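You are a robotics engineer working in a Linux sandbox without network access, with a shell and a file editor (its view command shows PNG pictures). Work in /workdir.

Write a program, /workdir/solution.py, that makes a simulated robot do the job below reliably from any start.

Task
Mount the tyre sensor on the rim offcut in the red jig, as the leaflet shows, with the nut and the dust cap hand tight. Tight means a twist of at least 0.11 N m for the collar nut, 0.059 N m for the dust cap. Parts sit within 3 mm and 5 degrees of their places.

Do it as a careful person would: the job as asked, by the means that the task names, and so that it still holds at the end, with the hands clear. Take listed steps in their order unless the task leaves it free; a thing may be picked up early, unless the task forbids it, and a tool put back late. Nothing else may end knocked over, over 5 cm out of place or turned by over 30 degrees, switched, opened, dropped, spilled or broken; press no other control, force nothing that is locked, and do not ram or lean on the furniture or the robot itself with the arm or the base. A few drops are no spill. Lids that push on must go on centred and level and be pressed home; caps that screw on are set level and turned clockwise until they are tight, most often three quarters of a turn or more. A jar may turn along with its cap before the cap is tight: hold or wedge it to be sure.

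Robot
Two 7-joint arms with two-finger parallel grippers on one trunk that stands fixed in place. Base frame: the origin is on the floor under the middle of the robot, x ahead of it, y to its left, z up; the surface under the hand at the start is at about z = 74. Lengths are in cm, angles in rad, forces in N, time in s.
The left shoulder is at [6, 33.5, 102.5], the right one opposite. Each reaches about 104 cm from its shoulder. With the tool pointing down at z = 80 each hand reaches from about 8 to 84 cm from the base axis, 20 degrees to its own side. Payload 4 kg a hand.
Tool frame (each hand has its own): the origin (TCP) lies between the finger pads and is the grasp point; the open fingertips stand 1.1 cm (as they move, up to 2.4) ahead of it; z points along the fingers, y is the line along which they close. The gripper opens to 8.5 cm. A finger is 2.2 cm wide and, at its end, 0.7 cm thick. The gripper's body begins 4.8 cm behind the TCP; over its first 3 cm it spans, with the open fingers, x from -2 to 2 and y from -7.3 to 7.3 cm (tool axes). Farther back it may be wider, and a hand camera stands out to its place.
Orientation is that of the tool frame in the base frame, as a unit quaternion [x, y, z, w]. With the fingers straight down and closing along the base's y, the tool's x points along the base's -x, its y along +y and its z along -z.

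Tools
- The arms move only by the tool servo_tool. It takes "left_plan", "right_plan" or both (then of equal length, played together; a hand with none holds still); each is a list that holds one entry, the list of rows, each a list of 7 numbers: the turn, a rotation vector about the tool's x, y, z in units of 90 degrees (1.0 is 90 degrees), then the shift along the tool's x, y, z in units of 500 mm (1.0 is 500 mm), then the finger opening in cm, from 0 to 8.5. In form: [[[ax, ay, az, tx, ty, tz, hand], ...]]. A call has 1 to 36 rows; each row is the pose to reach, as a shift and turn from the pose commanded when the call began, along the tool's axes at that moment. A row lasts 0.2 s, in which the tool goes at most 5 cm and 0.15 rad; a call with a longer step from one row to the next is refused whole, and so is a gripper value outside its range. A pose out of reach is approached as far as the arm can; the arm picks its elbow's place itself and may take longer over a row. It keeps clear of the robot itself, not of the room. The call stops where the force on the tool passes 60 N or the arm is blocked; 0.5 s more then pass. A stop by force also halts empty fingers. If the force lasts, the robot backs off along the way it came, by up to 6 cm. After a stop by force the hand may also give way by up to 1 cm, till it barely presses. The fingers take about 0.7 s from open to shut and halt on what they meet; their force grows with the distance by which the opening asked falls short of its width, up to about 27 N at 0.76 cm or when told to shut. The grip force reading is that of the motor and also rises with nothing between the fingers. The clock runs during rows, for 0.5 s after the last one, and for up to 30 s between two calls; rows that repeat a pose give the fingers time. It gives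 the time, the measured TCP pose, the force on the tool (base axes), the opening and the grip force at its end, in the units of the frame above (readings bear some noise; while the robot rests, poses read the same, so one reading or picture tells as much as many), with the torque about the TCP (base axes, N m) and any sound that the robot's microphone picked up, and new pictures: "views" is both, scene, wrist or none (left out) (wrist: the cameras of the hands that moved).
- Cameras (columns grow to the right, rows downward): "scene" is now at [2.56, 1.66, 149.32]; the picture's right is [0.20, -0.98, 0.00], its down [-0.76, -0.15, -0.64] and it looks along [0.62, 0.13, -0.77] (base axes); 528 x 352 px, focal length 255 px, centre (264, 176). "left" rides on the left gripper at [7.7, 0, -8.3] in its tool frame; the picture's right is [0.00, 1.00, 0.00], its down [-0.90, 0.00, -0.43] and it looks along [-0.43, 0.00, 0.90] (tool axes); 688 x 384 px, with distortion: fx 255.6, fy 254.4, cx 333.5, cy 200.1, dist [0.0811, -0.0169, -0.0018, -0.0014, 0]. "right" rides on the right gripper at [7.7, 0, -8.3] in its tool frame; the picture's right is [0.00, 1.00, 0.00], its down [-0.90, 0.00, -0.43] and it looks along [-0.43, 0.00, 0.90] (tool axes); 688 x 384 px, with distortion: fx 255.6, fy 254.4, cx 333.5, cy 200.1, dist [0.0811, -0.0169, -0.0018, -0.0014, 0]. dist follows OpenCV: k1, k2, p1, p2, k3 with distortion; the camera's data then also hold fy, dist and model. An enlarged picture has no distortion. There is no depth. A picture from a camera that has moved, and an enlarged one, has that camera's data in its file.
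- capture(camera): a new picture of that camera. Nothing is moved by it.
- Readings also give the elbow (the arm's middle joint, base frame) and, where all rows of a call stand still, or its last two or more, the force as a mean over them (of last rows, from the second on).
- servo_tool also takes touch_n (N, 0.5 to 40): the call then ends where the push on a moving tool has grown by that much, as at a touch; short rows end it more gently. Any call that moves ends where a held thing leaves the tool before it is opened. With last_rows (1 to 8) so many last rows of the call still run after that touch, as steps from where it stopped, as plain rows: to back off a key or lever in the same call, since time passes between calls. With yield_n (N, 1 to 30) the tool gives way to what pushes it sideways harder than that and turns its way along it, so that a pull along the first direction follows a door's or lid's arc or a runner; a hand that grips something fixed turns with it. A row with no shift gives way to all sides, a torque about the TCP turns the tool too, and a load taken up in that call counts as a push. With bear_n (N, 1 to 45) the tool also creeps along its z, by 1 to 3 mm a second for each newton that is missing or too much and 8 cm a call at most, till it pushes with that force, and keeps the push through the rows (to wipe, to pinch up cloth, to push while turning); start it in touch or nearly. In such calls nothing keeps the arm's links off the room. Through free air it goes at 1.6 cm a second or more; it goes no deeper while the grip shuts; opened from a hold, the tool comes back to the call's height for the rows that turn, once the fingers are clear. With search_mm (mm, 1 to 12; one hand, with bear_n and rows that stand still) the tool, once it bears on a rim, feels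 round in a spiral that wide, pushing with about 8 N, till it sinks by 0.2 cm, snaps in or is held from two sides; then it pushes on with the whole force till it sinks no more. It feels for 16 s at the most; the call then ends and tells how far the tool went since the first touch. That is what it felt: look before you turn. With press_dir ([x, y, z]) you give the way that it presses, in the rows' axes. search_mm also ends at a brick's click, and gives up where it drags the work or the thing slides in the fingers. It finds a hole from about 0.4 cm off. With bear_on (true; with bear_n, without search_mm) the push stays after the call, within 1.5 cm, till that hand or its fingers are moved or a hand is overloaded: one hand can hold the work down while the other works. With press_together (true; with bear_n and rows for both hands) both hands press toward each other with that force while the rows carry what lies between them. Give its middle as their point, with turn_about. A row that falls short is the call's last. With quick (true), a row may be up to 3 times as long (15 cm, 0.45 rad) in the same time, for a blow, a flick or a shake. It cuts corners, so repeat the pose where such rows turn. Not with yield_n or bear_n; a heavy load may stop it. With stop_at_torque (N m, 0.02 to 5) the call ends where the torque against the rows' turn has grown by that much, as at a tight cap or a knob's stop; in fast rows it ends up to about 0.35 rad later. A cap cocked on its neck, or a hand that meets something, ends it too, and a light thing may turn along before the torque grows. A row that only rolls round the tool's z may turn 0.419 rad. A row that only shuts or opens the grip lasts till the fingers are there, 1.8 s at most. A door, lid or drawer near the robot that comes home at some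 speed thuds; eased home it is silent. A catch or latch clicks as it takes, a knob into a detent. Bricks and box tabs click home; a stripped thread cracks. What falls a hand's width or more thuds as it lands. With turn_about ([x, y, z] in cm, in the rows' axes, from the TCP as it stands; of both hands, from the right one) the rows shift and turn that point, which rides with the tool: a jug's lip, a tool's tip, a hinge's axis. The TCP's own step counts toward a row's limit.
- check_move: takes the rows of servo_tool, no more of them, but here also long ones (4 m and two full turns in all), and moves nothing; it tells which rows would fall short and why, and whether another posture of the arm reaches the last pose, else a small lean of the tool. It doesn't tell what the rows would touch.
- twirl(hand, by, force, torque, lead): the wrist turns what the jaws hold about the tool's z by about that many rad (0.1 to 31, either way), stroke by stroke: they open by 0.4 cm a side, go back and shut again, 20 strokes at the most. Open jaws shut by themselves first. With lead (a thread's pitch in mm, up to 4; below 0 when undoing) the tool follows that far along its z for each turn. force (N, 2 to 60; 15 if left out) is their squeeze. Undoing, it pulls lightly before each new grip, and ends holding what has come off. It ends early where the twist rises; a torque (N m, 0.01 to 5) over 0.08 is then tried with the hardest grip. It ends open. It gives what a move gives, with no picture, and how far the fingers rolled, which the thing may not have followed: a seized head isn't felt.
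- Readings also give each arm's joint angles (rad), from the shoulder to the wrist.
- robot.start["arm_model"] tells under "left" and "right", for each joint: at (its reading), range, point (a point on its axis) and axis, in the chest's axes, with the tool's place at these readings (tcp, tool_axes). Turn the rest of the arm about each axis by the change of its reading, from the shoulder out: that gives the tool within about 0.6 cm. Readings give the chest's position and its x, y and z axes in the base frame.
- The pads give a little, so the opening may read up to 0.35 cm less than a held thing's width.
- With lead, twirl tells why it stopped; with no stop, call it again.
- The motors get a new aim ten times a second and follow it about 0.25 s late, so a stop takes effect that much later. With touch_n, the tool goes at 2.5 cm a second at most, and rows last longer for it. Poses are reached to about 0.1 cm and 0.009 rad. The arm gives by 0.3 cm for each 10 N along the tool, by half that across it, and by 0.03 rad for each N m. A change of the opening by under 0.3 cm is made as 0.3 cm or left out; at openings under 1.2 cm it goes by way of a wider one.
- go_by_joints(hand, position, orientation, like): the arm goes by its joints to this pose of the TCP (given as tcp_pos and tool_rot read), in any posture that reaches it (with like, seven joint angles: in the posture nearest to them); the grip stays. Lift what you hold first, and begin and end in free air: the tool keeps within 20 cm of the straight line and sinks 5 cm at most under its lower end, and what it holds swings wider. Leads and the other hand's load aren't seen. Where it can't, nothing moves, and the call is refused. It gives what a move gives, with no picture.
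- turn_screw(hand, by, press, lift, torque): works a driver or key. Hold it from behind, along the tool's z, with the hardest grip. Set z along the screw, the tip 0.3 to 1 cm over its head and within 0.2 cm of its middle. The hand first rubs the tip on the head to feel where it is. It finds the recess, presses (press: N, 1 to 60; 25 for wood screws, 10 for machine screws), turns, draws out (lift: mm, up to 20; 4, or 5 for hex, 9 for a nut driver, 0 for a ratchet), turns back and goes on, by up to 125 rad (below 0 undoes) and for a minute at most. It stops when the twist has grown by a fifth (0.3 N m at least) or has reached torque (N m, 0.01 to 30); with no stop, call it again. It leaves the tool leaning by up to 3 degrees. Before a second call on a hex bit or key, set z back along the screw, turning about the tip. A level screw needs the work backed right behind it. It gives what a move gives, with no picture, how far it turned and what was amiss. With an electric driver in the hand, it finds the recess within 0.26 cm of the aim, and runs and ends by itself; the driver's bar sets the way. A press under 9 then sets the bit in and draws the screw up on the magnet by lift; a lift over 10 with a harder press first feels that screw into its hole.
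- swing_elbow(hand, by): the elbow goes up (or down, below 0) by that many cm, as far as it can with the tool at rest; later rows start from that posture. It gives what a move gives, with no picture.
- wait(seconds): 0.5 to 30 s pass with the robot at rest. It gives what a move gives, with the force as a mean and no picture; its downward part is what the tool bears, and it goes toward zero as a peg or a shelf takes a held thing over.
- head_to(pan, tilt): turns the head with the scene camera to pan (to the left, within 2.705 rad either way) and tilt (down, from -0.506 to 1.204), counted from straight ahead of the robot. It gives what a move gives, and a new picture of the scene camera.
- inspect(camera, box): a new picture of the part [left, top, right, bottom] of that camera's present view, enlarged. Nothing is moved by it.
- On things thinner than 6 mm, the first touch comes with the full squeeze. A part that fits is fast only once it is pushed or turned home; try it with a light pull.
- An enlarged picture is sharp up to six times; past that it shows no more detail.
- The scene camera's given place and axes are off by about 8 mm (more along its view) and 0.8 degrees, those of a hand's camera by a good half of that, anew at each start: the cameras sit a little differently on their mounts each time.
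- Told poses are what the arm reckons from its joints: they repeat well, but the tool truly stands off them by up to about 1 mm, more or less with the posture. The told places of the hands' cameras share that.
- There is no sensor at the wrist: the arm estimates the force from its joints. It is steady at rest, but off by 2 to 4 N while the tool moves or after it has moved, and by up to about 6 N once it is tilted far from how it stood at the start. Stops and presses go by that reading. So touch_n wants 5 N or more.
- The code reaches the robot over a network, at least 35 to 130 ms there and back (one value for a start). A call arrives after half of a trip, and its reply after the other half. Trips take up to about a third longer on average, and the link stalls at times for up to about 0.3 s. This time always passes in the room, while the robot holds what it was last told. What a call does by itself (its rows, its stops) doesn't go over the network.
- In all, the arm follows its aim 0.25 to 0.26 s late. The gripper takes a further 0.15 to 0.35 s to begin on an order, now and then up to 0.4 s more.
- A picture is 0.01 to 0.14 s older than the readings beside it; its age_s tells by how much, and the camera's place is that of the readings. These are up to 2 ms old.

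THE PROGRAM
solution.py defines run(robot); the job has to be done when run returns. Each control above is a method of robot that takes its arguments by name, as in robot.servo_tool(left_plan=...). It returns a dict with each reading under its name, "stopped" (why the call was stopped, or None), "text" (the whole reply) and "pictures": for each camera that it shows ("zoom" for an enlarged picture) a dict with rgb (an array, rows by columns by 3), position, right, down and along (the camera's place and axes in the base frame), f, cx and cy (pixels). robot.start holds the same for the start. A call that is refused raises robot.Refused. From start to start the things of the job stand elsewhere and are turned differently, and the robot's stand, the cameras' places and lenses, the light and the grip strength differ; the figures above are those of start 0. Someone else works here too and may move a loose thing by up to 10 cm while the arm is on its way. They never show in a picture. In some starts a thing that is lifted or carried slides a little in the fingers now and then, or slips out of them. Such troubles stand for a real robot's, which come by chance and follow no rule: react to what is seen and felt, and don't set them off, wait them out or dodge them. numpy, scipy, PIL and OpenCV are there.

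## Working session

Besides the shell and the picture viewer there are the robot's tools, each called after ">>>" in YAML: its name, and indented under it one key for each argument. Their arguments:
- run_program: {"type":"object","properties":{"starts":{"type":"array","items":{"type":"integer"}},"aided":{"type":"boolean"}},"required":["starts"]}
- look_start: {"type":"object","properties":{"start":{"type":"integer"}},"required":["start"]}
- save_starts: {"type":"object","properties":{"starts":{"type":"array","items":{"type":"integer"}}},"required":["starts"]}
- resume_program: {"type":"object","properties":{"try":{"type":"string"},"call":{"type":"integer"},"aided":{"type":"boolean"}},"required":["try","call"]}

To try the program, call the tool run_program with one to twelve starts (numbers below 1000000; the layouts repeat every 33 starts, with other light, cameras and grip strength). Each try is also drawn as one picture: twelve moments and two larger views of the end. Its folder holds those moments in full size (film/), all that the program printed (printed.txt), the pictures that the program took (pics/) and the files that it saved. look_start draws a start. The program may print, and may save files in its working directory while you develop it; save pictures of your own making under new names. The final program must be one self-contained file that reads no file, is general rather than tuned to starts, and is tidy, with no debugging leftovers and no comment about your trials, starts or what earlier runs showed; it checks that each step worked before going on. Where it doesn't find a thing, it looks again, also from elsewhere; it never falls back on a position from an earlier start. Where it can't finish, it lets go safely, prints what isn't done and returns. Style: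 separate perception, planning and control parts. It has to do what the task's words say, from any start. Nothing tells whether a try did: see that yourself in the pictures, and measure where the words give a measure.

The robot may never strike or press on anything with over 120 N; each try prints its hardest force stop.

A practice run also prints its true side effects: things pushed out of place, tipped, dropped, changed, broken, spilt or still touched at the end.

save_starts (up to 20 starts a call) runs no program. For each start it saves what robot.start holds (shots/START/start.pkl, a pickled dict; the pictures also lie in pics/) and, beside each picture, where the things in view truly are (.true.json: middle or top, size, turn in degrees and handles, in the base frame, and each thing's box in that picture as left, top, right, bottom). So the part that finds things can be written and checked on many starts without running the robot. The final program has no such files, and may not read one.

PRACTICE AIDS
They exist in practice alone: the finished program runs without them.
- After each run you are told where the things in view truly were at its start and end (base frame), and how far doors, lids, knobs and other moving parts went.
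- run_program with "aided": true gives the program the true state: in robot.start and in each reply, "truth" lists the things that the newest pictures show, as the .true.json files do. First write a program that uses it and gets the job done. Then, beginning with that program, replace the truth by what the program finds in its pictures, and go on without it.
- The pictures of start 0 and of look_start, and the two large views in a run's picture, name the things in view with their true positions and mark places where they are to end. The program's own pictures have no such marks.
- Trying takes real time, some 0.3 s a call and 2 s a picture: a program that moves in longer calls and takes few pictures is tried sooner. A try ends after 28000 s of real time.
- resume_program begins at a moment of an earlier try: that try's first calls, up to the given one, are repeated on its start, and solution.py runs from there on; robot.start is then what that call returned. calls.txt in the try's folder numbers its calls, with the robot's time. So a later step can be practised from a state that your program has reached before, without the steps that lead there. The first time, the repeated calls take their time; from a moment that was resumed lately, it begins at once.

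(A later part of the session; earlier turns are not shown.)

>>> run_program:
  starts: [3000,3001,3002,3003,3004,3005,3006,3007,3008,3009,3010,3011]

```text
start 3000: the program ran to its end; ended at 625 s after 199 calls; force stops 0; side effects: none; picture: runs/078_start3000/film.png
truly, at the start (base frame, cm): valve jig middle [67.9, 16.2, 78.3], turned 89.0 degrees; upright tyre sensor middle [60.0, 29.0, 78.7], turned -90.0 degrees; sealing grommet middle [68.0, -7.0, 76.3], turned -90.0 degrees; wheel rim offcut middle [70.9, 31.0, 76.9], turned -90.0 degrees; collar nut middle [63.0, -14.0, 76.4], turned -90.0 degrees; dust cap middle [53.3, -4.9, 75.9], turned 173.0 degrees; blue parts board middle [63.0, 9.0, 75.1], turned -90.0 degrees
truly, at the end (base frame, cm): valve jig middle [67.8, 16.2, 78.3], turned 89.0 degrees; upright tyre sensor middle [67.8, 16.2, 80.5], turned -92.0 degrees; sealing grommet middle [67.8, 16.2, 80.5], turned -128.0 degrees; wheel rim offcut middle [67.4, 16.2, 81.4], turned 88.0 degrees; collar nut middle [67.8, 16.2, 81.8], turned -129.0 degrees; dust cap middle [67.8, 16.2, 83.9], turned -164.0 degrees; blue parts board middle [63.0, 9.0, 75.1], turned -90.0 degrees; valve mount leaflet middle [89.8, 9.0, 87.3], turned -90.0 degrees

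start 3001: the program ran to its end; ended at 778 s after 247 calls; force stops 0; side effects: none; picture: runs/078_start3001/film.png
truly, at the start (base frame, cm): valve jig middle [64.9, 17.5, 78.3], turned 18.0 degrees; upright tyre sensor middle [60.0, 29.0, 78.7], turned -90.0 degrees; sealing grommet middle [68.0, -7.0, 76.3], turned -90.0 degrees; wheel rim offcut middle [70.9, 31.0, 76.9], turned -90.0 degrees; collar nut middle [63.0, -14.0, 76.4], turned -90.0 degrees; dust cap middle [52.9, -9.1, 75.9], turned -149.0 degrees; blue parts board middle [63.0, 9.0, 75.1], turned -90.0 degrees
truly, at the end (base frame, cm): valve jig middle [64.9, 17.5, 78.3], turned 17.0 degrees; upright tyre sensor middle [64.9, 17.6, 80.5], turned 17.0 degrees; sealing grommet middle [65.0, 17.6, 80.5], turned -21.0 degrees; wheel rim offcut middle [64.9, 18.0, 81.4], turned 17.0 degrees; collar nut middle [64.9, 17.6, 81.8], turned 173.0 degrees; dust cap middle [64.9, 17.6, 83.9], turned -134.0 degrees; blue parts board middle [63.0, 9.0, 75.1], turned -90.0 degrees; valve mount leaflet middle [90.1, 8.2, 87.3], turned -90.0 degrees

start 3002: the program ran to its end; ended at 613 s after 209 calls; force stops 0; side effects: none; picture: runs/078_start3002/film.png
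truly, at the start (base frame, cm): valve jig middle [71.0, 11.4, 78.3], turned -10.0 degrees; upright tyre sensor middle [65.0, 34.0, 78.7], turned -90.0 degrees; sealing grommet middle [73.0, -2.0, 76.3], turned -90.0 degrees; wheel rim offcut middle [75.9, 36.0, 76.9], turned -90.0 degrees; collar nut middle [64.0, -9.3, 76.0], turned 88.0 degrees; dust cap middle [58.7, 28.2, 75.9], turned 4.0 degrees; blue parts board middle [68.0, 14.0, 75.1], turned -90.0 degrees
truly, at the end (base frame, cm): valve jig middle [71.0, 11.4, 78.3], turned -10.0 degrees; upright tyre sensor middle [71.1, 11.4, 80.5], turned -11.0 degrees; wheel rim offcut middle [71.1, 11.8, 81.4], turned -10.0 degrees; collar nut middle [71.1, 11.4, 81.8], turned 38.0 degrees; dust cap middle [71.1, 11.5, 83.9], turned -8.0 degrees; blue parts board middle [68.0, 14.0, 75.1], turned -90.0 degrees; valve mount leaflet middle [94.8, 14.0, 87.3], turned -90.0 degrees

start 3003: the program ran to its end; ended at 610 s after 208 calls; force stops 0; side effects: none; picture: runs/078_start3003/film.png
truly, at the start (base frame, cm): valve jig middle [72.2, 14.9, 78.3], turned 95.0 degrees; upright tyre sensor middle [60.0, 29.0, 78.7], turned -90.0 degrees; sealing grommet middle [68.0, -7.0, 76.3], turned -90.0 degrees; wheel rim offcut middle [70.9, 31.0, 76.9], turned -90.0 degrees; collar nut middle [70.8, -13.9, 76.0], turned -67.0 degrees; dust cap middle [49.1, -3.5, 75.9], turned -3.0 degrees; blue parts board middle [63.0, 9.0, 75.1], turned -90.0 degrees
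truly, at the end (base frame, cm): valve jig middle [72.2, 14.9, 78.3], turned 95.0 degrees; upright tyre sensor middle [72.2, 14.9, 80.5], turned -86.0 degrees; wheel rim offcut middle [71.7, 14.8, 81.4], turned 95.0 degrees; collar nut middle [72.2, 14.9, 81.8], turned -86.0 degrees; dust cap middle [72.1, 14.8, 83.9], turned 11.0 degrees; valve mount leaflet middle [89.8, 9.0, 87.3], turned -90.0 degrees; blue parts board middle [63.0, 9.0, 75.1], turned -90.0 degrees

start 3004: the program ran to its end; ended at 604 s after 186 calls; force stops 0; side effects: none; picture: runs/078_start3004/film.png
truly, at the start (base frame, cm): valve jig middle [66.2, 7.3, 78.3], turned -18.0 degrees; upright tyre sensor middle [60.0, 24.0, 78.7], turned -90.0 degrees; sealing grommet middle [68.0, -12.0, 76.3], turned -90.0 degrees; wheel rim offcut middle [70.9, 26.0, 76.9], turned -90.0 degrees; collar nut middle [59.3, -10.2, 76.0], turned 140.0 degrees; dust cap middle [50.8, -11.8, 75.9], turned -101.0 degrees; blue parts board middle [63.0, 4.0, 75.1], turned -90.0 degrees; valve mount leaflet middle [89.8, 4.0, 87.3], turned -90.0 degrees
truly, at the end (base frame, cm): valve jig middle [66.2, 7.3, 78.3], turned -18.0 degrees; upright tyre sensor middle [66.2, 7.3, 80.5], turned -19.0 degrees; sealing grommet middle [66.2, 7.3, 80.5], turned -59.0 degrees; wheel rim offcut middle [66.3, 7.7, 81.4], turned -19.0 degrees; collar nut middle [66.2, 7.3, 81.8], turned -160.0 degrees; dust cap middle [66.2, 7.3, 83.9], turned -88.0 degrees; blue parts board middle [63.0, 4.0, 75.1], turned -90.0 degrees; valve mount leaflet middle [89.8, 4.0, 87.3], turned -90.0 degrees

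start 3005: the program ran to its end; ended at 606 s after 188 calls; force stops 0; side effects: none; picture: runs/078_start3005/film.png
truly, at the start (base frame, cm): valve jig middle [64.2, 14.7, 78.3], turned -124.0 degrees; upright tyre sensor middle [60.0, 29.0, 78.7], turned -90.0 degrees; sealing grommet middle [68.0, -7.0, 76.3], turned -90.0 degrees; wheel rim offcut middle [70.9, 31.0, 76.9], turned -90.0 degrees; collar nut middle [63.0, -14.0, 76.4], turned -90.0 degrees; dust cap middle [56.2, 3.0, 75.9], turned -47.0 degrees; blue parts board middle [63.0, 9.0, 75.1], turned -90.0 degrees; valve mount leaflet middle [89.8, 9.0, 87.3], turned -90.0 degrees
truly, at the end (base frame, cm): valve jig middle [64.2, 14.7, 78.3], turned -125.0 degrees; upright tyre sensor middle [64.2, 14.7, 80.5], turned 55.0 degrees; sealing grommet middle [64.2, 14.6, 80.5], turned 18.0 degrees; wheel rim offcut middle [64.5, 14.4, 81.4], turned -125.0 degrees; collar nut middle [64.2, 14.7, 81.8], turned -86.0 degrees; dust cap middle [64.2, 14.7, 83.9], turned -26.0 degrees; blue parts board middle [63.0, 9.0, 75.1], turned -90.0 degrees; valve mount leaflet middle [89.8, 9.0, 87.3], turned -90.0 degrees

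start 3006: the program ran to its end; ended at 629 s after 206 calls; force stops 0; side effects: none; picture: runs/078_start3006/film.png
truly, at the start (base frame, cm): valve jig middle [64.7, 4.3, 78.3], turned -99.0 degrees; upright tyre sensor middle [65.0, 33.8, 78.7], turned -90.0 degrees; sealing grommet middle [73.0, -2.1, 76.3], turned -90.0 degrees; wheel rim offcut middle [75.8, 35.8, 76.9], turned -90.0 degrees; collar nut middle [70.1, -9.0, 76.0], turned -70.0 degrees; dust cap middle [54.4, -3.2, 75.9], turned 162.0 degrees; blue parts board middle [68.0, 13.8, 75.1], turned -90.0 degrees
truly, at the end (base frame, cm): valve jig middle [64.7, 4.3, 78.3], turned -99.0 degrees; upright tyre sensor middle [64.7, 4.3, 80.5], turned -99.0 degrees; wheel rim offcut middle [65.2, 4.2, 81.4], turned -99.0 degrees; collar nut middle [64.7, 4.3, 81.8], turned -179.0 degrees; dust cap middle [64.7, 4.3, 83.9], turned 171.0 degrees; blue parts board middle [68.0, 13.8, 75.1], turned -90.0 degrees; valve mount leaflet middle [94.8, 14.0, 87.3], turned -90.0 degrees

start 3007: the program ran to its end; ended at 598 s after 187 calls; force stops 0; side effects: none; picture: runs/078_start3007/film.png
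truly, at the start (base frame, cm): valve jig middle [67.1, 15.0, 78.3], turned -99.0 degrees; upright tyre sensor middle [60.0, 29.0, 78.7], turned -90.0 degrees; sealing grommet middle [68.0, -7.0, 76.3], turned -90.0 degrees; wheel rim offcut middle [70.9, 31.0, 76.9], turned -90.0 degrees; collar nut middle [72.0, -14.2, 76.0], turned 94.0 degrees; dust cap middle [49.9, 0.9, 75.9], turned -79.0 degrees; blue parts board middle [63.0, 9.0, 75.1], turned -90.0 degrees
truly, at the end (base frame, cm): valve jig middle [67.1, 15.0, 78.3], turned -99.0 degrees; upright tyre sensor middle [67.1, 15.0, 80.5], turned -100.0 degrees; sealing grommet middle [67.1, 15.0, 80.5], turned -137.0 degrees; wheel rim offcut middle [67.5, 14.9, 81.4], turned -100.0 degrees; collar nut middle [67.1, 15.0, 81.8], turned 66.0 degrees; dust cap middle [67.1, 15.0, 83.9], turned -66.0 degrees; blue parts board middle [63.0, 9.0, 75.1], turned -90.0 degrees; valve mount leaflet middle [89.8, 9.0, 87.3], turned -90.0 degrees

start 3008: the program ran to its end; ended at 596 s after 189 calls; force stops 0; side effects: none; picture: runs/078_start3008/film.png
truly, at the start (base frame, cm): valve jig middle [69.2, 10.4, 78.3], turned -55.0 degrees; upright tyre sensor middle [65.0, 34.0, 78.7], turned -90.0 degrees; sealing grommet middle [73.0, -2.0, 76.3], turned -90.0 degrees; wheel rim offcut middle [75.9, 36.0, 76.9], turned -90.0 degrees; collar nut middle [68.0, -9.0, 76.4], turned -90.0 degrees; dust cap middle [52.7, -0.6, 75.9], turned -17.0 degrees; blue parts board middle [68.0, 14.0, 75.1], turned -90.0 degrees
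truly, at the end (base frame, cm): valve jig middle [69.2, 10.5, 78.3], turned -56.0 degrees; upright tyre sensor middle [69.2, 10.5, 80.5], turned -56.0 degrees; sealing grommet middle [69.2, 10.5, 80.5], turned -111.0 degrees; wheel rim offcut middle [69.5, 10.7, 81.4], turned -56.0 degrees; collar nut middle [69.2, 10.5, 81.8], turned -73.0 degrees; dust cap middle [69.2, 10.5, 83.9], turned -8.0 degrees; blue parts board middle [68.0, 14.0, 75.1], turned -90.0 degrees; valve mount leaflet middle [95.1, 15.4, 87.3], turned -91.0 degrees

start 3009: the program ran to its end; ended at 616 s after 213 calls; force stops 0; side effects: none; picture: runs/078_start3009/film.png
truly, at the start (base frame, cm): valve jig middle [60.5, 11.6, 78.3], turned 61.0 degrees; upright tyre sensor middle [60.0, 29.0, 78.7], turned -90.0 degrees; sealing grommet middle [68.0, -7.0, 76.3], turned -90.0 degrees; wheel rim offcut middle [70.9, 31.0, 76.9], turned -90.0 degrees; collar nut middle [59.5, -4.1, 76.0], turned 151.0 degrees; dust cap middle [48.0, -7.4, 75.9], turned 63.0 degrees; blue parts board middle [63.0, 9.0, 75.1], turned -90.0 degrees
truly, at the end (base frame, cm): valve jig middle [60.5, 11.7, 78.3], turned 60.0 degrees; upright tyre sensor middle [60.5, 11.7, 80.5], turned -120.0 degrees; wheel rim offcut middle [60.2, 11.9, 81.4], turned 60.0 degrees; collar nut middle [60.5, 11.7, 81.8], turned 169.0 degrees; dust cap middle [60.5, 11.7, 83.9], turned 75.0 degrees; blue parts board middle [63.0, 9.0, 75.1], turned -90.0 degrees; valve mount leaflet middle [89.8, 9.0, 87.3], turned -90.0 degrees

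start 3010: the program ran to its end; ended at 611 s after 198 calls; force stops 0; side effects: none; picture: runs/078_start3010/film.png
truly, at the start (base frame, cm): valve jig middle [69.6, 12.9, 78.3], turned 108.0 degrees; upright tyre sensor middle [60.0, 29.0, 78.7], turned -90.0 degrees; sealing grommet middle [68.0, -7.0, 76.3], turned -90.0 degrees; wheel rim offcut middle [70.9, 31.0, 76.9], turned -90.0 degrees; collar nut middle [63.0, -14.0, 76.4], turned -90.0 degrees; dust cap middle [58.0, 17.7, 75.9], turned 152.0 degrees; blue parts board middle [63.0, 9.0, 75.1], turned -90.0 degrees; valve mount leaflet middle [89.8, 9.0, 87.3], turned -90.0 degrees
truly, at the end (base frame, cm): valve jig middle [69.6, 12.9, 78.3], turned 108.0 degrees; upright tyre sensor middle [69.6, 13.0, 80.5], turned -72.0 degrees; sealing grommet middle [69.6, 13.0, 80.5], turned -109.0 degrees; wheel rim offcut middle [69.2, 12.8, 81.4], turned 108.0 degrees; collar nut middle [69.6, 13.0, 81.8], turned -89.0 degrees; dust cap middle [69.6, 13.0, 83.9], turned 165.0 degrees; blue parts board middle [63.0, 9.0, 75.1], turned -90.0 degrees; valve mount leaflet middle [89.8, 9.0, 87.3], turned -90.0 degrees

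start 3011: the program ran to its end; ended at 649 s after 199 calls; force stops 0; side effects: none; picture: runs/078_start3011/film.png
truly, at the start (base frame, cm): valve jig middle [67.4, 9.8, 78.3], turned -133.0 degrees; upright tyre sensor middle [60.0, 29.0, 78.7], turned -90.0 degrees; sealing grommet middle [68.0, -7.0, 76.3], turned -90.0 degrees; wheel rim offcut middle [70.9, 31.0, 76.9], turned -90.0 degrees; collar nut middle [68.6, -13.2, 76.0], turned 24.0 degrees; dust cap middle [53.9, 25.0, 75.9], turned -2.0 degrees; blue parts board middle [63.0, 9.0, 75.1], turned -90.0 degrees
truly, at the end (base frame, cm): valve jig middle [67.4, 9.9, 78.3], turned -133.0 degrees; upright tyre sensor middle [67.5, 9.9, 80.5], turned 46.0 degrees; sealing grommet middle [67.5, 9.9, 80.5], turned -25.0 degrees; wheel rim offcut middle [67.8, 9.6, 81.4], turned -134.0 degrees; collar nut middle [67.5, 9.9, 81.8], turned 7.0 degrees; dust cap middle [67.5, 9.9, 83.9], turned -19.0 degrees; blue parts board middle [63.0, 9.0, 75.1], turned -90.0 degrees; valve mount leaflet middle [89.8, 9.0, 87.3], turned -90.0 degrees
```

```bash
cd /workdir; ls runs/078_start3000; for d in runs/078_*; do echo "$d printed: $(cat $d/printed.txt | wc -c) twirls: $(grep -c twirl $d/calls.txt)"; done; grep twirl runs/078_start3000/calls.txt | cut -c1-300; head -c 600 runs/078_start3000/printed.txt
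```

```text
calls.txt
film
film.png
pics
printed.txt
solution.py
runs/078_start3000 printed: 0 twirls: 6
runs/078_start3001 printed: 0 twirls: 6
runs/078_start3002 printed: 0 twirls: 6
runs/078_start3003 printed: 0 twirls: 6
runs/078_start3004 printed: 0 twirls: 6
runs/078_start3005 printed: 0 twirls: 6
runs/078_start3006 printed: 0 twirls: 6
runs/078_start3007 printed: 0 twirls: 6
runs/078_start3008 printed: 0 twirls: 6
runs/078_start3009 printed: 0 twirls: 6
runs/078_start3010 printed: 0 twirls: 6
runs/078_start3011 printed: 0 twirls: 6
139 308.6 s twirl
141 367.7 s twirl
143 434.1 s twirl
145 450.9 s twirl
183 565.6 s twirl
185 606.1 s twirl
```

View /workdir/runs/078_start3001/film.png

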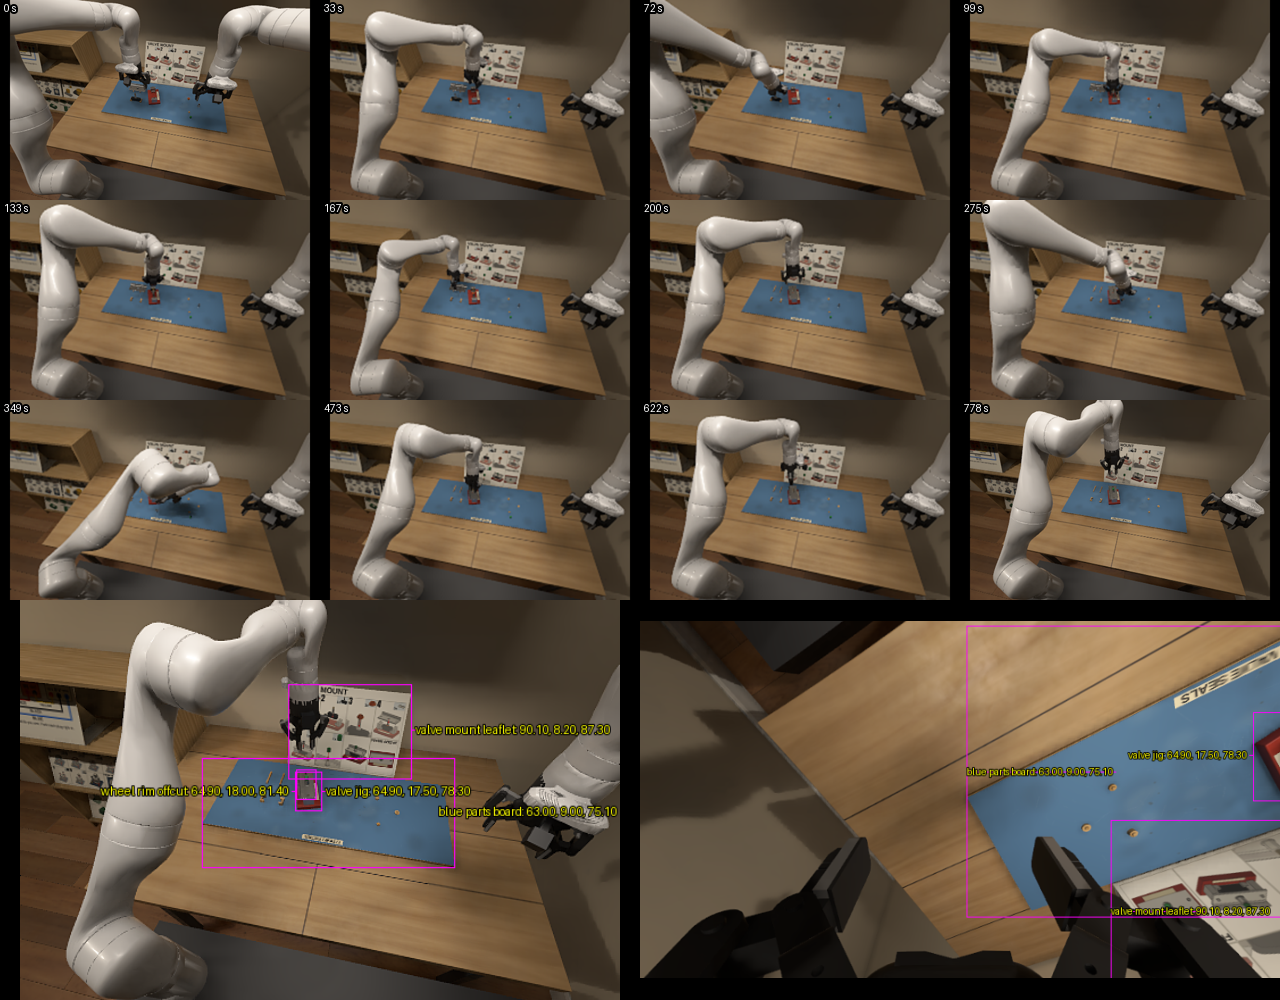

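```bash
cd /workdir && ls runs/078_start3000/pics | tail -6; rm -f pics/m.png; python3 - <<'E'
import glob
from PIL import Image, ImageDraw
ims=[]
for d in sorted(glob.glob('runs/078_*')):
    fs=sorted(glob.glob(d+'/pics/*.png'))
    im=Image.open(fs[-2]).convert('RGB').resize((430,240))
    ImageDraw.Draw(im).text((4,4),d[-4:],fill=(255,255,0))
    ims.append(im)
M=Image.new('RGB',(430*3,240*4))
for i,im in enumerate(ims): M.paste(im,(430*(i%3),240*(i//3)))
M.save('pics/m.png')
E
sed -n 95,175p runs/078_start3001/calls.txt | cut -c1-110 | grep -v "servo_tool$\|inspect$" | head -20
```

```text
228_zoom.json
228_zoom.png
230_zoom.json
230_zoom.png
231_zoom.json
231_zoom.png
123 260.2 s capture
```

View /workdir/pics/m.png

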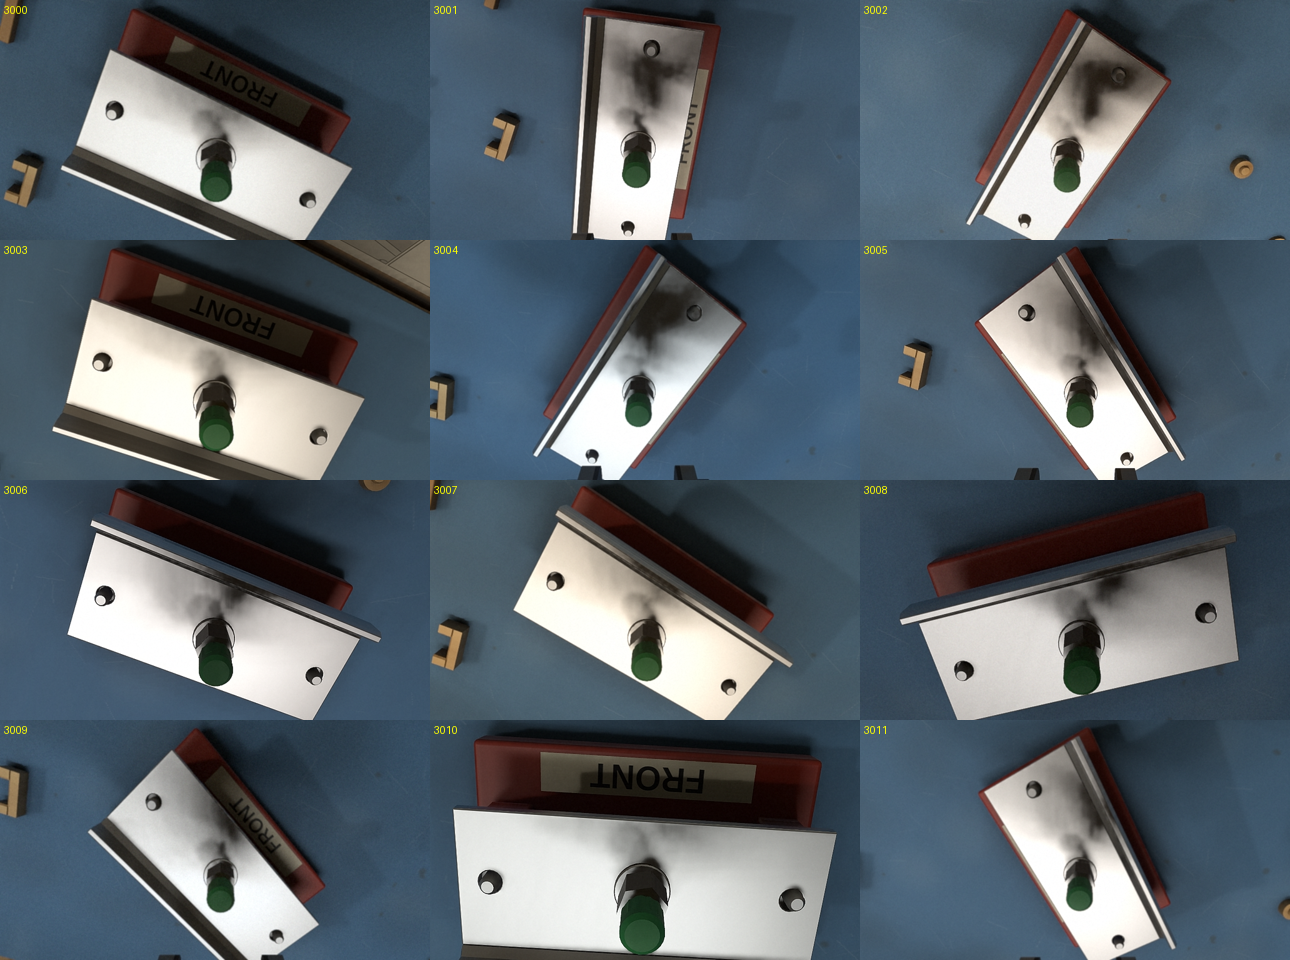

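```bash
cd /workdir && for d in runs/078_*; do echo "$d: calls $(wc -l < $d/calls.txt) captures at: $(grep capture $d/calls.txt | awk '{printf "%s(%ss) ",$1,$2}') first twirl: $(grep twirl $d/calls.txt | head -1 | awk '{print $1,$2}')"; done; cut -d' ' -f4- runs/078_*/calls.txt | sort | uniq -c; ls runs/078_start3001/pics | grep png | tr '\n' ' '
```

```text
runs/078_start3000: calls 199 captures at: 4(14.6s)  first twirl: 139 308.6
runs/078_start3001: calls 247 captures at: 4(14.1s) 123(260.2s)  first twirl: 189 472.8
runs/078_start3002: calls 209 captures at: 4(13.6s) 158(452.1s)  first twirl: 124 280.7
runs/078_start3003: calls 208 captures at: 4(14.4s) 164(458.7s)  first twirl: 130 287.7
runs/078_start3004: calls 186 captures at: 4(13.7s)  first twirl: 127 297.3
runs/078_start3005: calls 188 captures at: 4(14.5s)  first twirl: 128 287.5
runs/078_start3006: calls 206 captures at: 4(14.5s) 161(471.6s)  first twirl: 124 290.5
runs/078_start3007: calls 187 captures at: 4(14.0s)  first twirl: 126 288.6
runs/078_start3008: calls 189 captures at: 4(14.0s)  first twirl: 132 292.9
runs/078_start3009: calls 213 captures at: 4(14.2s) 156(454.9s) 168(462.5s)  first twirl: 133 295.0
runs/078_start3010: calls 198 captures at: 4(13.8s)  first twirl: 138 305.8
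runs/078_start3011: calls 199 captures at: 4(15.6s)  first twirl: 137 331.3
     18 capture
     12 go_by_joints
    861 inspect
   1466 servo_tool
     72 twirl
000_left.png 000_right.png 000_scene.png 005_left.png 006_zoom.png 007_zoom.png 008_zoom.png 010_zoom.png 011_zoom.png 012_zoom.png 014_zoom.png 017_zoom.png 019_zoom.png 023_zoom.png 026_zoom.png 030_zoom.png 032_zoom.png 033_zoom.png 036_zoom.png 044_zoom.png 045_zoom.png 047_zoom.png 048_zoom.png 057_zoom.png 058_zoom.png 061_zoom.png 062_zoom.png 065_zoom.png 067_zoom.png 070_zoom.png 076_zoom.png 077_zoom.png 079_zoom.png 080_zoom.png 090_zoom.png 091_zoom.png 093_zoom.png 094_zoom.png 097_zoom.png 099_zoom.png 103_zoom.png 110_zoom.png 111_zoom.png 114_zoom.png 122_zoom.png 123_zoom.png 126_zoom.png 127_zoom.png 129_zoom.png 131_zoom.png 134_zoom.png 143_zoom.png 145_zoom.png 148_left.png 149_zoom.png 150_zoom.png 151_zoom.png 152_zoom.png 153_zoom.png 154_zoom.png 156_zoom.png 159_zoom.png 160_zoom.png 163_zoom.png 169_zoom.png 177_zoom.png 179_zoom.png 180_zoom.png 184_zoom.png 190_zoom.png 198_zoom.png 200_zoom.png 201_zoom.png 204_zoom.png 209_zoom.png 210_zoom.png 212_zoom.png 213_zoom.png 241_zoom.png 242_zoom.png 244_zoom.png 245_zoom.png 247_zoom.png 249_zoom.png 251_zoom.png 256_zoom.png 257_zoom.png 259_zoom.png 260_zoom.png 282_zoom.png 283_zoom.png 285_zoom.png 286_zoom.png 
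```

```bash
cd /workdir && rm -f pics/m.png; python3 - <<'E'
from PIL import Image, ImageDraw
import glob,re
names=[('3001',n) for n in ('126_zoom','129_zoom','131_zoom','134_zoom','143_zoom','145_zoom','159_zoom','163_zoom')]
for s in ('3002','3003','3006','3009'):
    fs=sorted(glob.glob(f'runs/078_start{s}/pics/*.png'))
    i=[k for k,f in enumerate(fs) if f.endswith('_left.png')][2]
    names+=[(s,fs[k].split('/')[-1][:-4]) for k in (i-2,i-1)]
M=Image.new('RGB',(344*4,192*4))
for i,(s,n) in enumerate(names):
    im=Image.open(f'runs/078_start{s}/pics/{n}.png').convert('RGB').resize((344,192))
    ImageDraw.Draw(im).text((4,4),s+' '+n,fill=(255,255,0))
    M.paste(im,(344*(i%4),192*(i//4)))
M.save('pics/m.png')
E
```

```text
(no output)
```

View /workdir/pics/m.png

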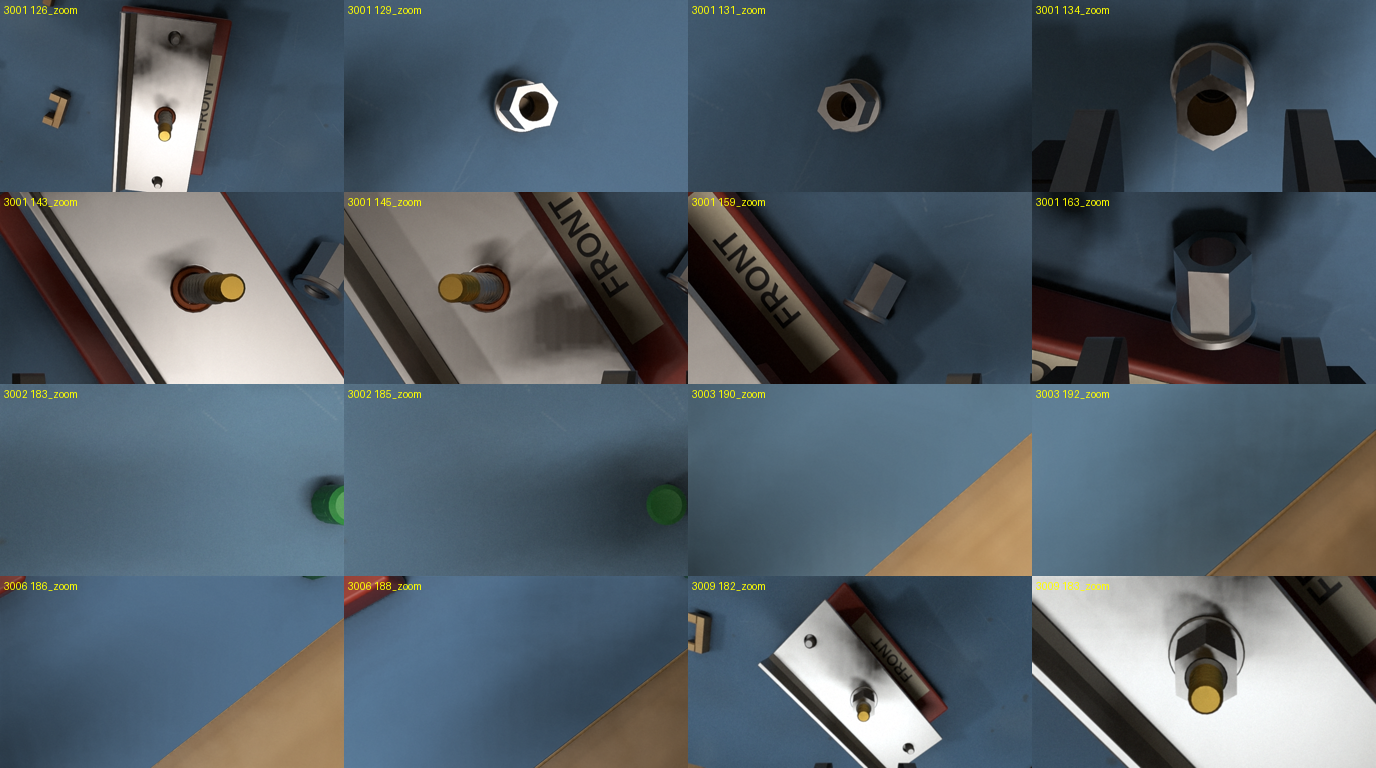

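>>> run_program:
  starts: [3012,3013,3014,3015,3016,3017,3018,3019,3020,3021,3022,3023]

```text
start 3012: the program ran to its end; ended at 641 s after 213 calls; force stops 0; side effects: none; picture: runs/079_start3012/film.png
truly, at the start (base frame, cm): valve jig middle [61.5, 12.6, 78.3], turned -119.0 degrees; upright tyre sensor middle [60.0, 29.0, 78.7], turned -90.0 degrees; sealing grommet middle [68.0, -7.0, 76.3], turned -90.0 degrees; wheel rim offcut middle [70.9, 31.0, 76.9], turned -90.0 degrees; collar nut middle [63.0, -14.0, 76.4], turned -90.0 degrees; dust cap middle [54.0, 2.4, 75.9], turned -168.0 degrees; blue parts board middle [63.0, 9.0, 75.1], turned -90.0 degrees
truly, at the end (base frame, cm): valve jig middle [61.5, 12.7, 78.3], turned -119.0 degrees; upright tyre sensor middle [61.5, 12.7, 80.5], turned -120.0 degrees; wheel rim offcut middle [61.9, 12.5, 81.4], turned -119.0 degrees; collar nut middle [61.5, 12.7, 81.8], turned -70.0 degrees; dust cap middle [61.5, 12.7, 83.9], turned -156.0 degrees; blue parts board middle [63.0, 9.0, 75.1], turned -90.0 degrees; valve mount leaflet middle [89.8, 9.0, 87.3], turned -90.0 degrees

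start 3013: the program ran to its end; ended at 583 s after 192 calls; force stops 0; side effects: none; picture: runs/079_start3013/film.png
truly, at the start (base frame, cm): valve jig middle [69.9, 4.7, 78.3], turned 152.0 degrees; upright tyre sensor middle [60.0, 24.0, 78.7], turned -90.0 degrees; sealing grommet middle [68.0, -12.0, 76.3], turned -90.0 degrees; wheel rim offcut middle [70.9, 26.0, 76.9], turned -90.0 degrees; collar nut middle [59.2, -15.3, 76.0], turned -40.0 degrees; dust cap middle [47.3, -15.1, 75.9], turned -40.0 degrees; blue parts board middle [63.0, 4.0, 75.1], turned -90.0 degrees
truly, at the end (base frame, cm): valve jig middle [69.9, 4.7, 78.3], turned 152.0 degrees; upright tyre sensor middle [69.9, 4.7, 80.5], turned -29.0 degrees; wheel rim offcut middle [69.7, 4.3, 81.4], turned 152.0 degrees; collar nut middle [69.9, 4.7, 81.8], turned -39.0 degrees; dust cap middle [69.9, 4.7, 83.9], turned -14.0 degrees; blue parts board middle [63.0, 4.0, 75.1], turned -90.0 degrees; valve mount leaflet middle [89.8, 4.0, 87.3], turned -90.0 degrees

start 3014: the program ran to its end; ended at 598 s after 194 calls; force stops 0; side effects: none; picture: runs/079_start3014/film.png
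truly, at the start (base frame, cm): valve jig middle [66.3, 11.1, 78.3], turned 57.0 degrees; upright tyre sensor middle [60.0, 29.0, 78.7], turned -90.0 degrees; sealing grommet middle [68.0, -7.0, 76.3], turned -90.0 degrees; wheel rim offcut middle [70.9, 31.0, 76.9], turned -90.0 degrees; collar nut middle [59.3, -12.4, 76.0], turned 61.0 degrees; dust cap middle [55.0, 22.6, 75.9], turned 16.0 degrees; blue parts board middle [63.0, 9.0, 75.1], turned -90.0 degrees
truly, at the end (base frame, cm): valve jig middle [66.3, 11.1, 78.3], turned 57.0 degrees; upright tyre sensor middle [66.3, 11.2, 80.5], turned 56.0 degrees; sealing grommet middle [66.3, 11.2, 80.5], turned 14.0 degrees; wheel rim offcut middle [66.0, 11.4, 81.4], turned 56.0 degrees; collar nut middle [66.3, 11.2, 81.8], turned 24.0 degrees; dust cap middle [66.3, 11.2, 83.9], turned 6.0 degrees; blue parts board middle [63.0, 9.0, 75.1], turned -90.0 degrees; valve mount leaflet middle [89.8, 9.0, 87.3], turned -90.0 degrees

start 3015: the program ran to its end; ended at 614 s after 202 calls; force stops 0; side effects: none; picture: runs/079_start3015/film.png
truly, at the start (base frame, cm): valve jig middle [70.3, -0.7, 78.3], turned -113.0 degrees; upright tyre sensor middle [65.0, 19.0, 78.7], turned -90.0 degrees; sealing grommet middle [73.0, -17.0, 76.3], turned -90.0 degrees; wheel rim offcut middle [75.9, 21.0, 76.9], turned -90.0 degrees; collar nut middle [66.0, -23.1, 76.0], turned 83.0 degrees; dust cap middle [62.7, 9.1, 75.9], turned -77.0 degrees; blue parts board middle [68.0, -1.0, 75.1], turned -90.0 degrees
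truly, at the end (base frame, cm): valve jig middle [68.7, 0.4, 78.3], turned -112.0 degrees; upright tyre sensor middle [68.7, 0.4, 80.5], turned -113.0 degrees; sealing grommet middle [68.7, 0.4, 80.5], turned -134.0 degrees; wheel rim offcut middle [69.1, 0.3, 81.4], turned -112.0 degrees; collar nut middle [68.7, 0.4, 81.8], turned -71.0 degrees; dust cap middle [68.7, 0.4, 83.9], turned -95.0 degrees; blue parts board middle [68.0, -1.0, 75.1], turned -90.0 degrees; valve mount leaflet middle [94.8, -1.0, 87.3], turned -90.0 degrees

start 3016: the program ran to its end; ended at 618 s after 209 calls; force stops 0; side effects: none; picture: runs/079_start3016/film.png
truly, at the start (base frame, cm): valve jig middle [72.1, 3.9, 78.3], turned 121.0 degrees; upright tyre sensor middle [60.0, 29.0, 78.7], turned -90.0 degrees; sealing grommet middle [68.0, -7.0, 76.3], turned -90.0 degrees; wheel rim offcut middle [70.9, 31.0, 76.9], turned -90.0 degrees; collar nut middle [63.0, -14.0, 76.4], turned -90.0 degrees; dust cap middle [52.4, 17.0, 75.9], turned -63.0 degrees; blue parts board middle [63.0, 9.0, 75.1], turned -90.0 degrees
truly, at the end (base frame, cm): valve jig middle [70.6, 4.7, 78.3], turned 122.0 degrees; upright tyre sensor middle [70.5, 4.8, 80.5], turned -59.0 degrees; sealing grommet middle [70.6, 4.8, 80.5], turned -128.0 degrees; wheel rim offcut middle [70.2, 4.6, 81.4], turned 121.0 degrees; collar nut middle [70.5, 4.8, 81.8], turned -108.0 degrees; dust cap middle [70.5, 4.8, 83.9], turned -73.0 degrees; blue parts board middle [63.0, 9.0, 75.1], turned -90.0 degrees; valve mount leaflet middle [89.8, 9.0, 87.3], turned -90.0 degrees

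start 3017: the program ran to its end; ended at 587 s after 183 calls; force stops 0; side effects: none; picture: runs/079_start3017/film.png
truly, at the start (base frame, cm): valve jig middle [70.2, 10.6, 78.3], turned 105.0 degrees; upright tyre sensor middle [60.0, 29.0, 78.7], turned -90.0 degrees; sealing grommet middle [68.0, -7.0, 76.3], turned -90.0 degrees; wheel rim offcut middle [70.9, 31.0, 76.9], turned -90.0 degrees; collar nut middle [63.0, -14.0, 76.4], turned -90.0 degrees; dust cap middle [49.7, 2.4, 75.9], turned 179.0 degrees; blue parts board middle [63.0, 9.0, 75.1], turned -90.0 degrees
truly, at the end (base frame, cm): valve jig middle [70.2, 10.6, 78.3], turned 105.0 degrees; upright tyre sensor middle [70.2, 10.7, 80.5], turned -76.0 degrees; sealing grommet middle [70.2, 10.7, 80.5], turned -114.0 degrees; wheel rim offcut middle [69.8, 10.6, 81.4], turned 105.0 degrees; collar nut middle [70.2, 10.7, 81.8], turned -109.0 degrees; dust cap middle [70.2, 10.7, 83.9], turned -159.0 degrees; blue parts board middle [63.0, 9.0, 75.1], turned -90.0 degrees; valve mount leaflet middle [89.8, 9.0, 87.3], turned -90.0 degrees

start 3018: the program ran to its end; ended at 594 s after 206 calls; force stops 0; side effects: none; picture: runs/079_start3018/film.png
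truly, at the start (base frame, cm): valve jig middle [60.4, 13.4, 78.3], turned -77.0 degrees; upright tyre sensor middle [60.0, 29.0, 78.7], turned -90.0 degrees; wheel rim offcut middle [70.9, 31.0, 76.9], turned -90.0 degrees; collar nut middle [63.0, -14.0, 76.4], turned -90.0 degrees; dust cap middle [50.1, 20.4, 75.9], turned -127.0 degrees; blue parts board middle [63.0, 9.0, 75.1], turned -90.0 degrees
truly, at the end (base frame, cm): valve jig middle [60.4, 13.4, 78.3], turned -77.0 degrees; upright tyre sensor middle [60.4, 13.4, 80.5], turned -78.0 degrees; sealing grommet middle [60.5, 13.4, 80.5], turned -122.0 degrees; wheel rim offcut middle [60.8, 13.5, 81.4], turned -78.0 degrees; collar nut middle [60.4, 13.4, 81.8], turned -87.0 degrees; dust cap middle [60.4, 13.4, 83.9], turned -124.0 degrees; blue parts board middle [63.0, 9.0, 75.1], turned -90.0 degrees; valve mount leaflet middle [89.8, 9.0, 87.3], turned -90.0 degrees

start 3019: the program ran to its end; ended at 595 s after 195 calls; force stops 0; side effects: none; picture: runs/079_start3019/film.png
truly, at the start (base frame, cm): valve jig middle [68.8, 11.9, 78.3], turned 96.0 degrees; upright tyre sensor middle [65.0, 34.0, 78.7], turned -90.0 degrees; sealing grommet middle [73.0, -2.0, 76.3], turned -90.0 degrees; wheel rim offcut middle [75.9, 36.0, 76.9], turned -90.0 degrees; collar nut middle [68.0, -9.0, 76.4], turned -90.0 degrees; dust cap middle [53.0, 4.0, 75.9], turned -47.0 degrees; blue parts board middle [68.0, 14.0, 75.1], turned -90.0 degrees
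truly, at the end (base frame, cm): valve jig middle [68.8, 11.9, 78.3], turned 96.0 degrees; upright tyre sensor middle [68.8, 12.0, 80.5], turned -85.0 degrees; sealing grommet middle [68.8, 12.0, 80.5], turned -158.0 degrees; wheel rim offcut middle [68.4, 12.0, 81.4], turned 95.0 degrees; collar nut middle [68.8, 12.0, 81.8], turned -97.0 degrees; dust cap middle [68.8, 12.0, 83.9], turned -33.0 degrees; blue parts board middle [68.0, 14.0, 75.1], turned -90.0 degrees; valve mount leaflet middle [94.9, 25.5, 87.3], turned -90.0 degrees

start 3020: the program ran to its end; ended at 626 s after 221 calls; force stops 0; side effects: none; picture: runs/079_start3020/film.png
truly, at the start (base frame, cm): valve jig middle [60.0, 11.9, 78.3], turned 87.0 degrees; upright tyre sensor middle [60.0, 29.0, 78.7], turned -90.0 degrees; sealing grommet middle [68.0, -7.0, 76.3], turned -90.0 degrees; wheel rim offcut middle [70.9, 31.0, 76.9], turned -90.0 degrees; collar nut middle [63.0, -14.0, 76.4], turned -90.0 degrees; dust cap middle [53.3, 14.0, 75.9], turned 140.0 degrees; blue parts board middle [63.0, 9.0, 75.1], turned -90.0 degrees
truly, at the end (base frame, cm): valve jig middle [60.0, 11.9, 78.3], turned 87.0 degrees; upright tyre sensor middle [60.0, 12.0, 80.5], turned -94.0 degrees; wheel rim offcut middle [59.6, 12.0, 81.4], turned 87.0 degrees; collar nut middle [60.0, 12.0, 81.8], turned -105.0 degrees; dust cap middle [60.0, 12.0, 83.9], turned 128.0 degrees; blue parts board middle [63.0, 9.0, 75.1], turned -90.0 degrees; valve mount leaflet middle [89.8, 9.0, 87.3], turned -90.0 degrees

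start 3021: the program ran to its end; ended at 595 s after 192 calls; force stops 0; side effects: none; picture: runs/079_start3021/film.png
truly, at the start (base frame, cm): valve jig middle [68.6, 1.9, 78.3], turned 176.0 degrees; upright tyre sensor middle [65.0, 29.0, 78.7], turned -90.0 degrees; sealing grommet middle [73.0, -7.0, 76.3], turned -90.0 degrees; wheel rim offcut middle [75.9, 31.0, 76.9], turned -90.0 degrees; collar nut middle [68.0, -14.0, 76.4], turned -90.0 degrees; dust cap middle [61.8, -14.6, 75.9], turned -73.0 degrees; blue parts board middle [68.0, 9.0, 75.1], turned -90.0 degrees
truly, at the end (base frame, cm): valve jig middle [68.6, 1.9, 78.3], turned 176.0 degrees; upright tyre sensor middle [68.6, 1.9, 80.5], turned -5.0 degrees; sealing grommet middle [68.6, 1.9, 80.5], turned -64.0 degrees; wheel rim offcut middle [68.6, 1.5, 81.4], turned 175.0 degrees; collar nut middle [68.6, 1.9, 81.8], turned -114.0 degrees; dust cap middle [68.6, 1.9, 83.9], turned -62.0 degrees; blue parts board middle [68.0, 9.0, 75.1], turned -90.0 degrees; valve mount leaflet middle [94.8, 9.0, 87.3], turned -90.0 degrees

start 3022: the program ran to its end; ended at 655 s after 209 calls; force stops 0; side effects: none; picture: runs/079_start3022/film.png
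truly, at the start (base frame, cm): valve jig middle [60.6, -6.4, 78.3], turned 85.0 degrees; upright tyre sensor middle [60.0, 19.0, 78.7], turned -90.0 degrees; sealing grommet middle [68.0, -17.0, 76.3], turned -90.0 degrees; wheel rim offcut middle [70.9, 21.0, 76.9], turned -90.0 degrees; collar nut middle [73.3, -23.3, 76.0], turned -73.0 degrees; dust cap middle [50.0, -3.9, 75.9], turned -50.0 degrees; blue parts board middle [63.0, -1.0, 75.1], turned -90.0 degrees
truly, at the end (base frame, cm): valve jig middle [60.6, -6.4, 78.3], turned 85.0 degrees; upright tyre sensor middle [60.6, -6.3, 80.5], turned -96.0 degrees; sealing grommet middle [60.6, -6.3, 80.5], turned -133.0 degrees; wheel rim offcut middle [60.2, -6.3, 81.4], turned 85.0 degrees; collar nut middle [60.6, -6.3, 81.8], turned -101.0 degrees; dust cap middle [60.6, -6.3, 83.9], turned -47.0 degrees; blue parts board middle [63.0, -1.0, 75.1], turned -90.0 degrees; valve mount leaflet middle [90.1, 2.8, 87.3], turned -90.0 degrees

start 3023: the program ran to its end; ended at 592 s after 194 calls; force stops 0; side effects: none; picture: runs/079_start3023/film.png
truly, at the start (base frame, cm): valve jig middle [69.9, 11.0, 78.3], turned -85.0 degrees; upright tyre sensor middle [60.0, 29.0, 78.7], turned -90.0 degrees; sealing grommet middle [68.0, -7.0, 76.3], turned -90.0 degrees; wheel rim offcut middle [70.9, 31.0, 76.9], turned -90.0 degrees; collar nut middle [74.1, -14.6, 76.0], turned 3.0 degrees; dust cap middle [56.9, 23.8, 75.9], turned -8.0 degrees; blue parts board middle [63.0, 9.0, 75.1], turned -90.0 degrees
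truly, at the end (base frame, cm): valve jig middle [69.9, 11.0, 78.3], turned -85.0 degrees; upright tyre sensor middle [69.9, 11.0, 80.5], turned -86.0 degrees; sealing grommet middle [69.9, 11.0, 80.5], turned -122.0 degrees; wheel rim offcut middle [70.3, 11.0, 81.4], turned -86.0 degrees; collar nut middle [69.9, 11.0, 81.8], turned -34.0 degrees; dust cap middle [69.9, 11.0, 83.9], turned -47.0 degrees; blue parts board middle [63.0, 9.0, 75.1], turned -90.0 degrees; valve mount leaflet middle [89.8, 9.0, 87.3], turned -90.0 degrees
```

```bash
cd /workdir; cmp solution.py runs/079_start3023/solution.py && echo same; for d in runs/079_*; do echo "$d: printed $(wc -c < $d/printed.txt) calls $(wc -l < $d/calls.txt) captures at: $(grep capture $d/calls.txt | awk '{printf "%s(%ss) ",$1,$2}') twirls $(grep -c twirl $d/calls.txt) first: $(grep twirl $d/calls.txt | head -1 | awk '{print $1,$2}') zooms before: $(awk '/twirl/{exit} /inspect/{n++} END{print n}' $d/calls.txt)"; done; for d in runs/078_*; do echo "$d zooms before first twirl: $(awk '/twirl/{exit} /inspect/{n++} END{print n}' $d/calls.txt)"; done; rm -f pics/m.png; python3 - <<'E'
import glob
from PIL import Image, ImageDraw
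ims=[]
for d in sorted(glob.glob('runs/079_*')):
    fs=sorted(glob.glob(d+'/pics/*.png'))
    im=Image.open(fs[-2]).convert('RGB').resize((430,240))
    ImageDraw.Draw(im).text((4,4),d[-4:],fill=(255,255,0))
    ims.append(im)
M=Image.new('RGB',(430*3,240*4))
for i,im in enumerate(ims): M.paste(im,(430*(i%3),240*(i//3)))
M.save('pics/m.png')
E
```

```text
same
runs/079_start3012: printed 0 calls 213 captures at: 4(13.4s) 108(195.4s) 167(483.8s)  twirls 6 first: 141 309.0 zooms before: 60
runs/079_start3013: printed 0 calls 192 captures at: 4(13.8s) 147(426.2s)  twirls 6 first: 125 274.1 zooms before: 50
runs/079_start3014: printed 0 calls 194 captures at: 4(12.8s)  twirls 6 first: 136 296.4 zooms before: 50
runs/079_start3015: printed 0 calls 202 captures at: 4(14.1s)  twirls 6 first: 140 303.2 zooms before: 55
runs/079_start3016: printed 0 calls 209 captures at: 4(14.2s)  twirls 6 first: 150 313.2 zooms before: 58
runs/079_start3017: printed 0 calls 183 captures at: 4(14.5s)  twirls 6 first: 123 277.7 zooms before: 50
runs/079_start3018: printed 0 calls 206 captures at: 4(14.1s)  twirls 6 first: 143 292.7 zooms before: 53
runs/079_start3019: printed 0 calls 195 captures at: 4(14.5s)  twirls 6 first: 136 290.7 zooms before: 53
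runs/079_start3020: printed 0 calls 221 captures at: 4(13.9s) 114(197.9s) 176(479.5s)  twirls 6 first: 146 315.1 zooms before: 60
runs/079_start3021: printed 0 calls 192 captures at: 4(14.4s)  twirls 6 first: 132 288.4 zooms before: 53
runs/079_start3022: printed 0 calls 209 captures at: 4(13.4s) 100(198.8s)  twirls 6 first: 150 341.2 zooms before: 59
runs/079_start3023: printed 0 calls 194 captures at: 4(14.8s)  twirls 6 first: 135 283.8 zooms before: 51
runs/078_start3000 zooms before first twirl: 50
runs/078_start3001 zooms before first twirl: 73
runs/078_start3002 zooms before first twirl: 50
runs/078_start3003 zooms before first twirl: 50
runs/078_start3004 zooms before first twirl: 50
runs/078_start3005 zooms before first twirl: 50
runs/078_start3006 zooms before first twirl: 51
runs/078_start3007 zooms before first twirl: 50
runs/078_start3008 zooms before first twirl: 51
runs/078_start3009 zooms before first twirl: 51
runs/078_start3010 zooms before first twirl: 53
runs/078_start3011 zooms before first twirl: 53
```

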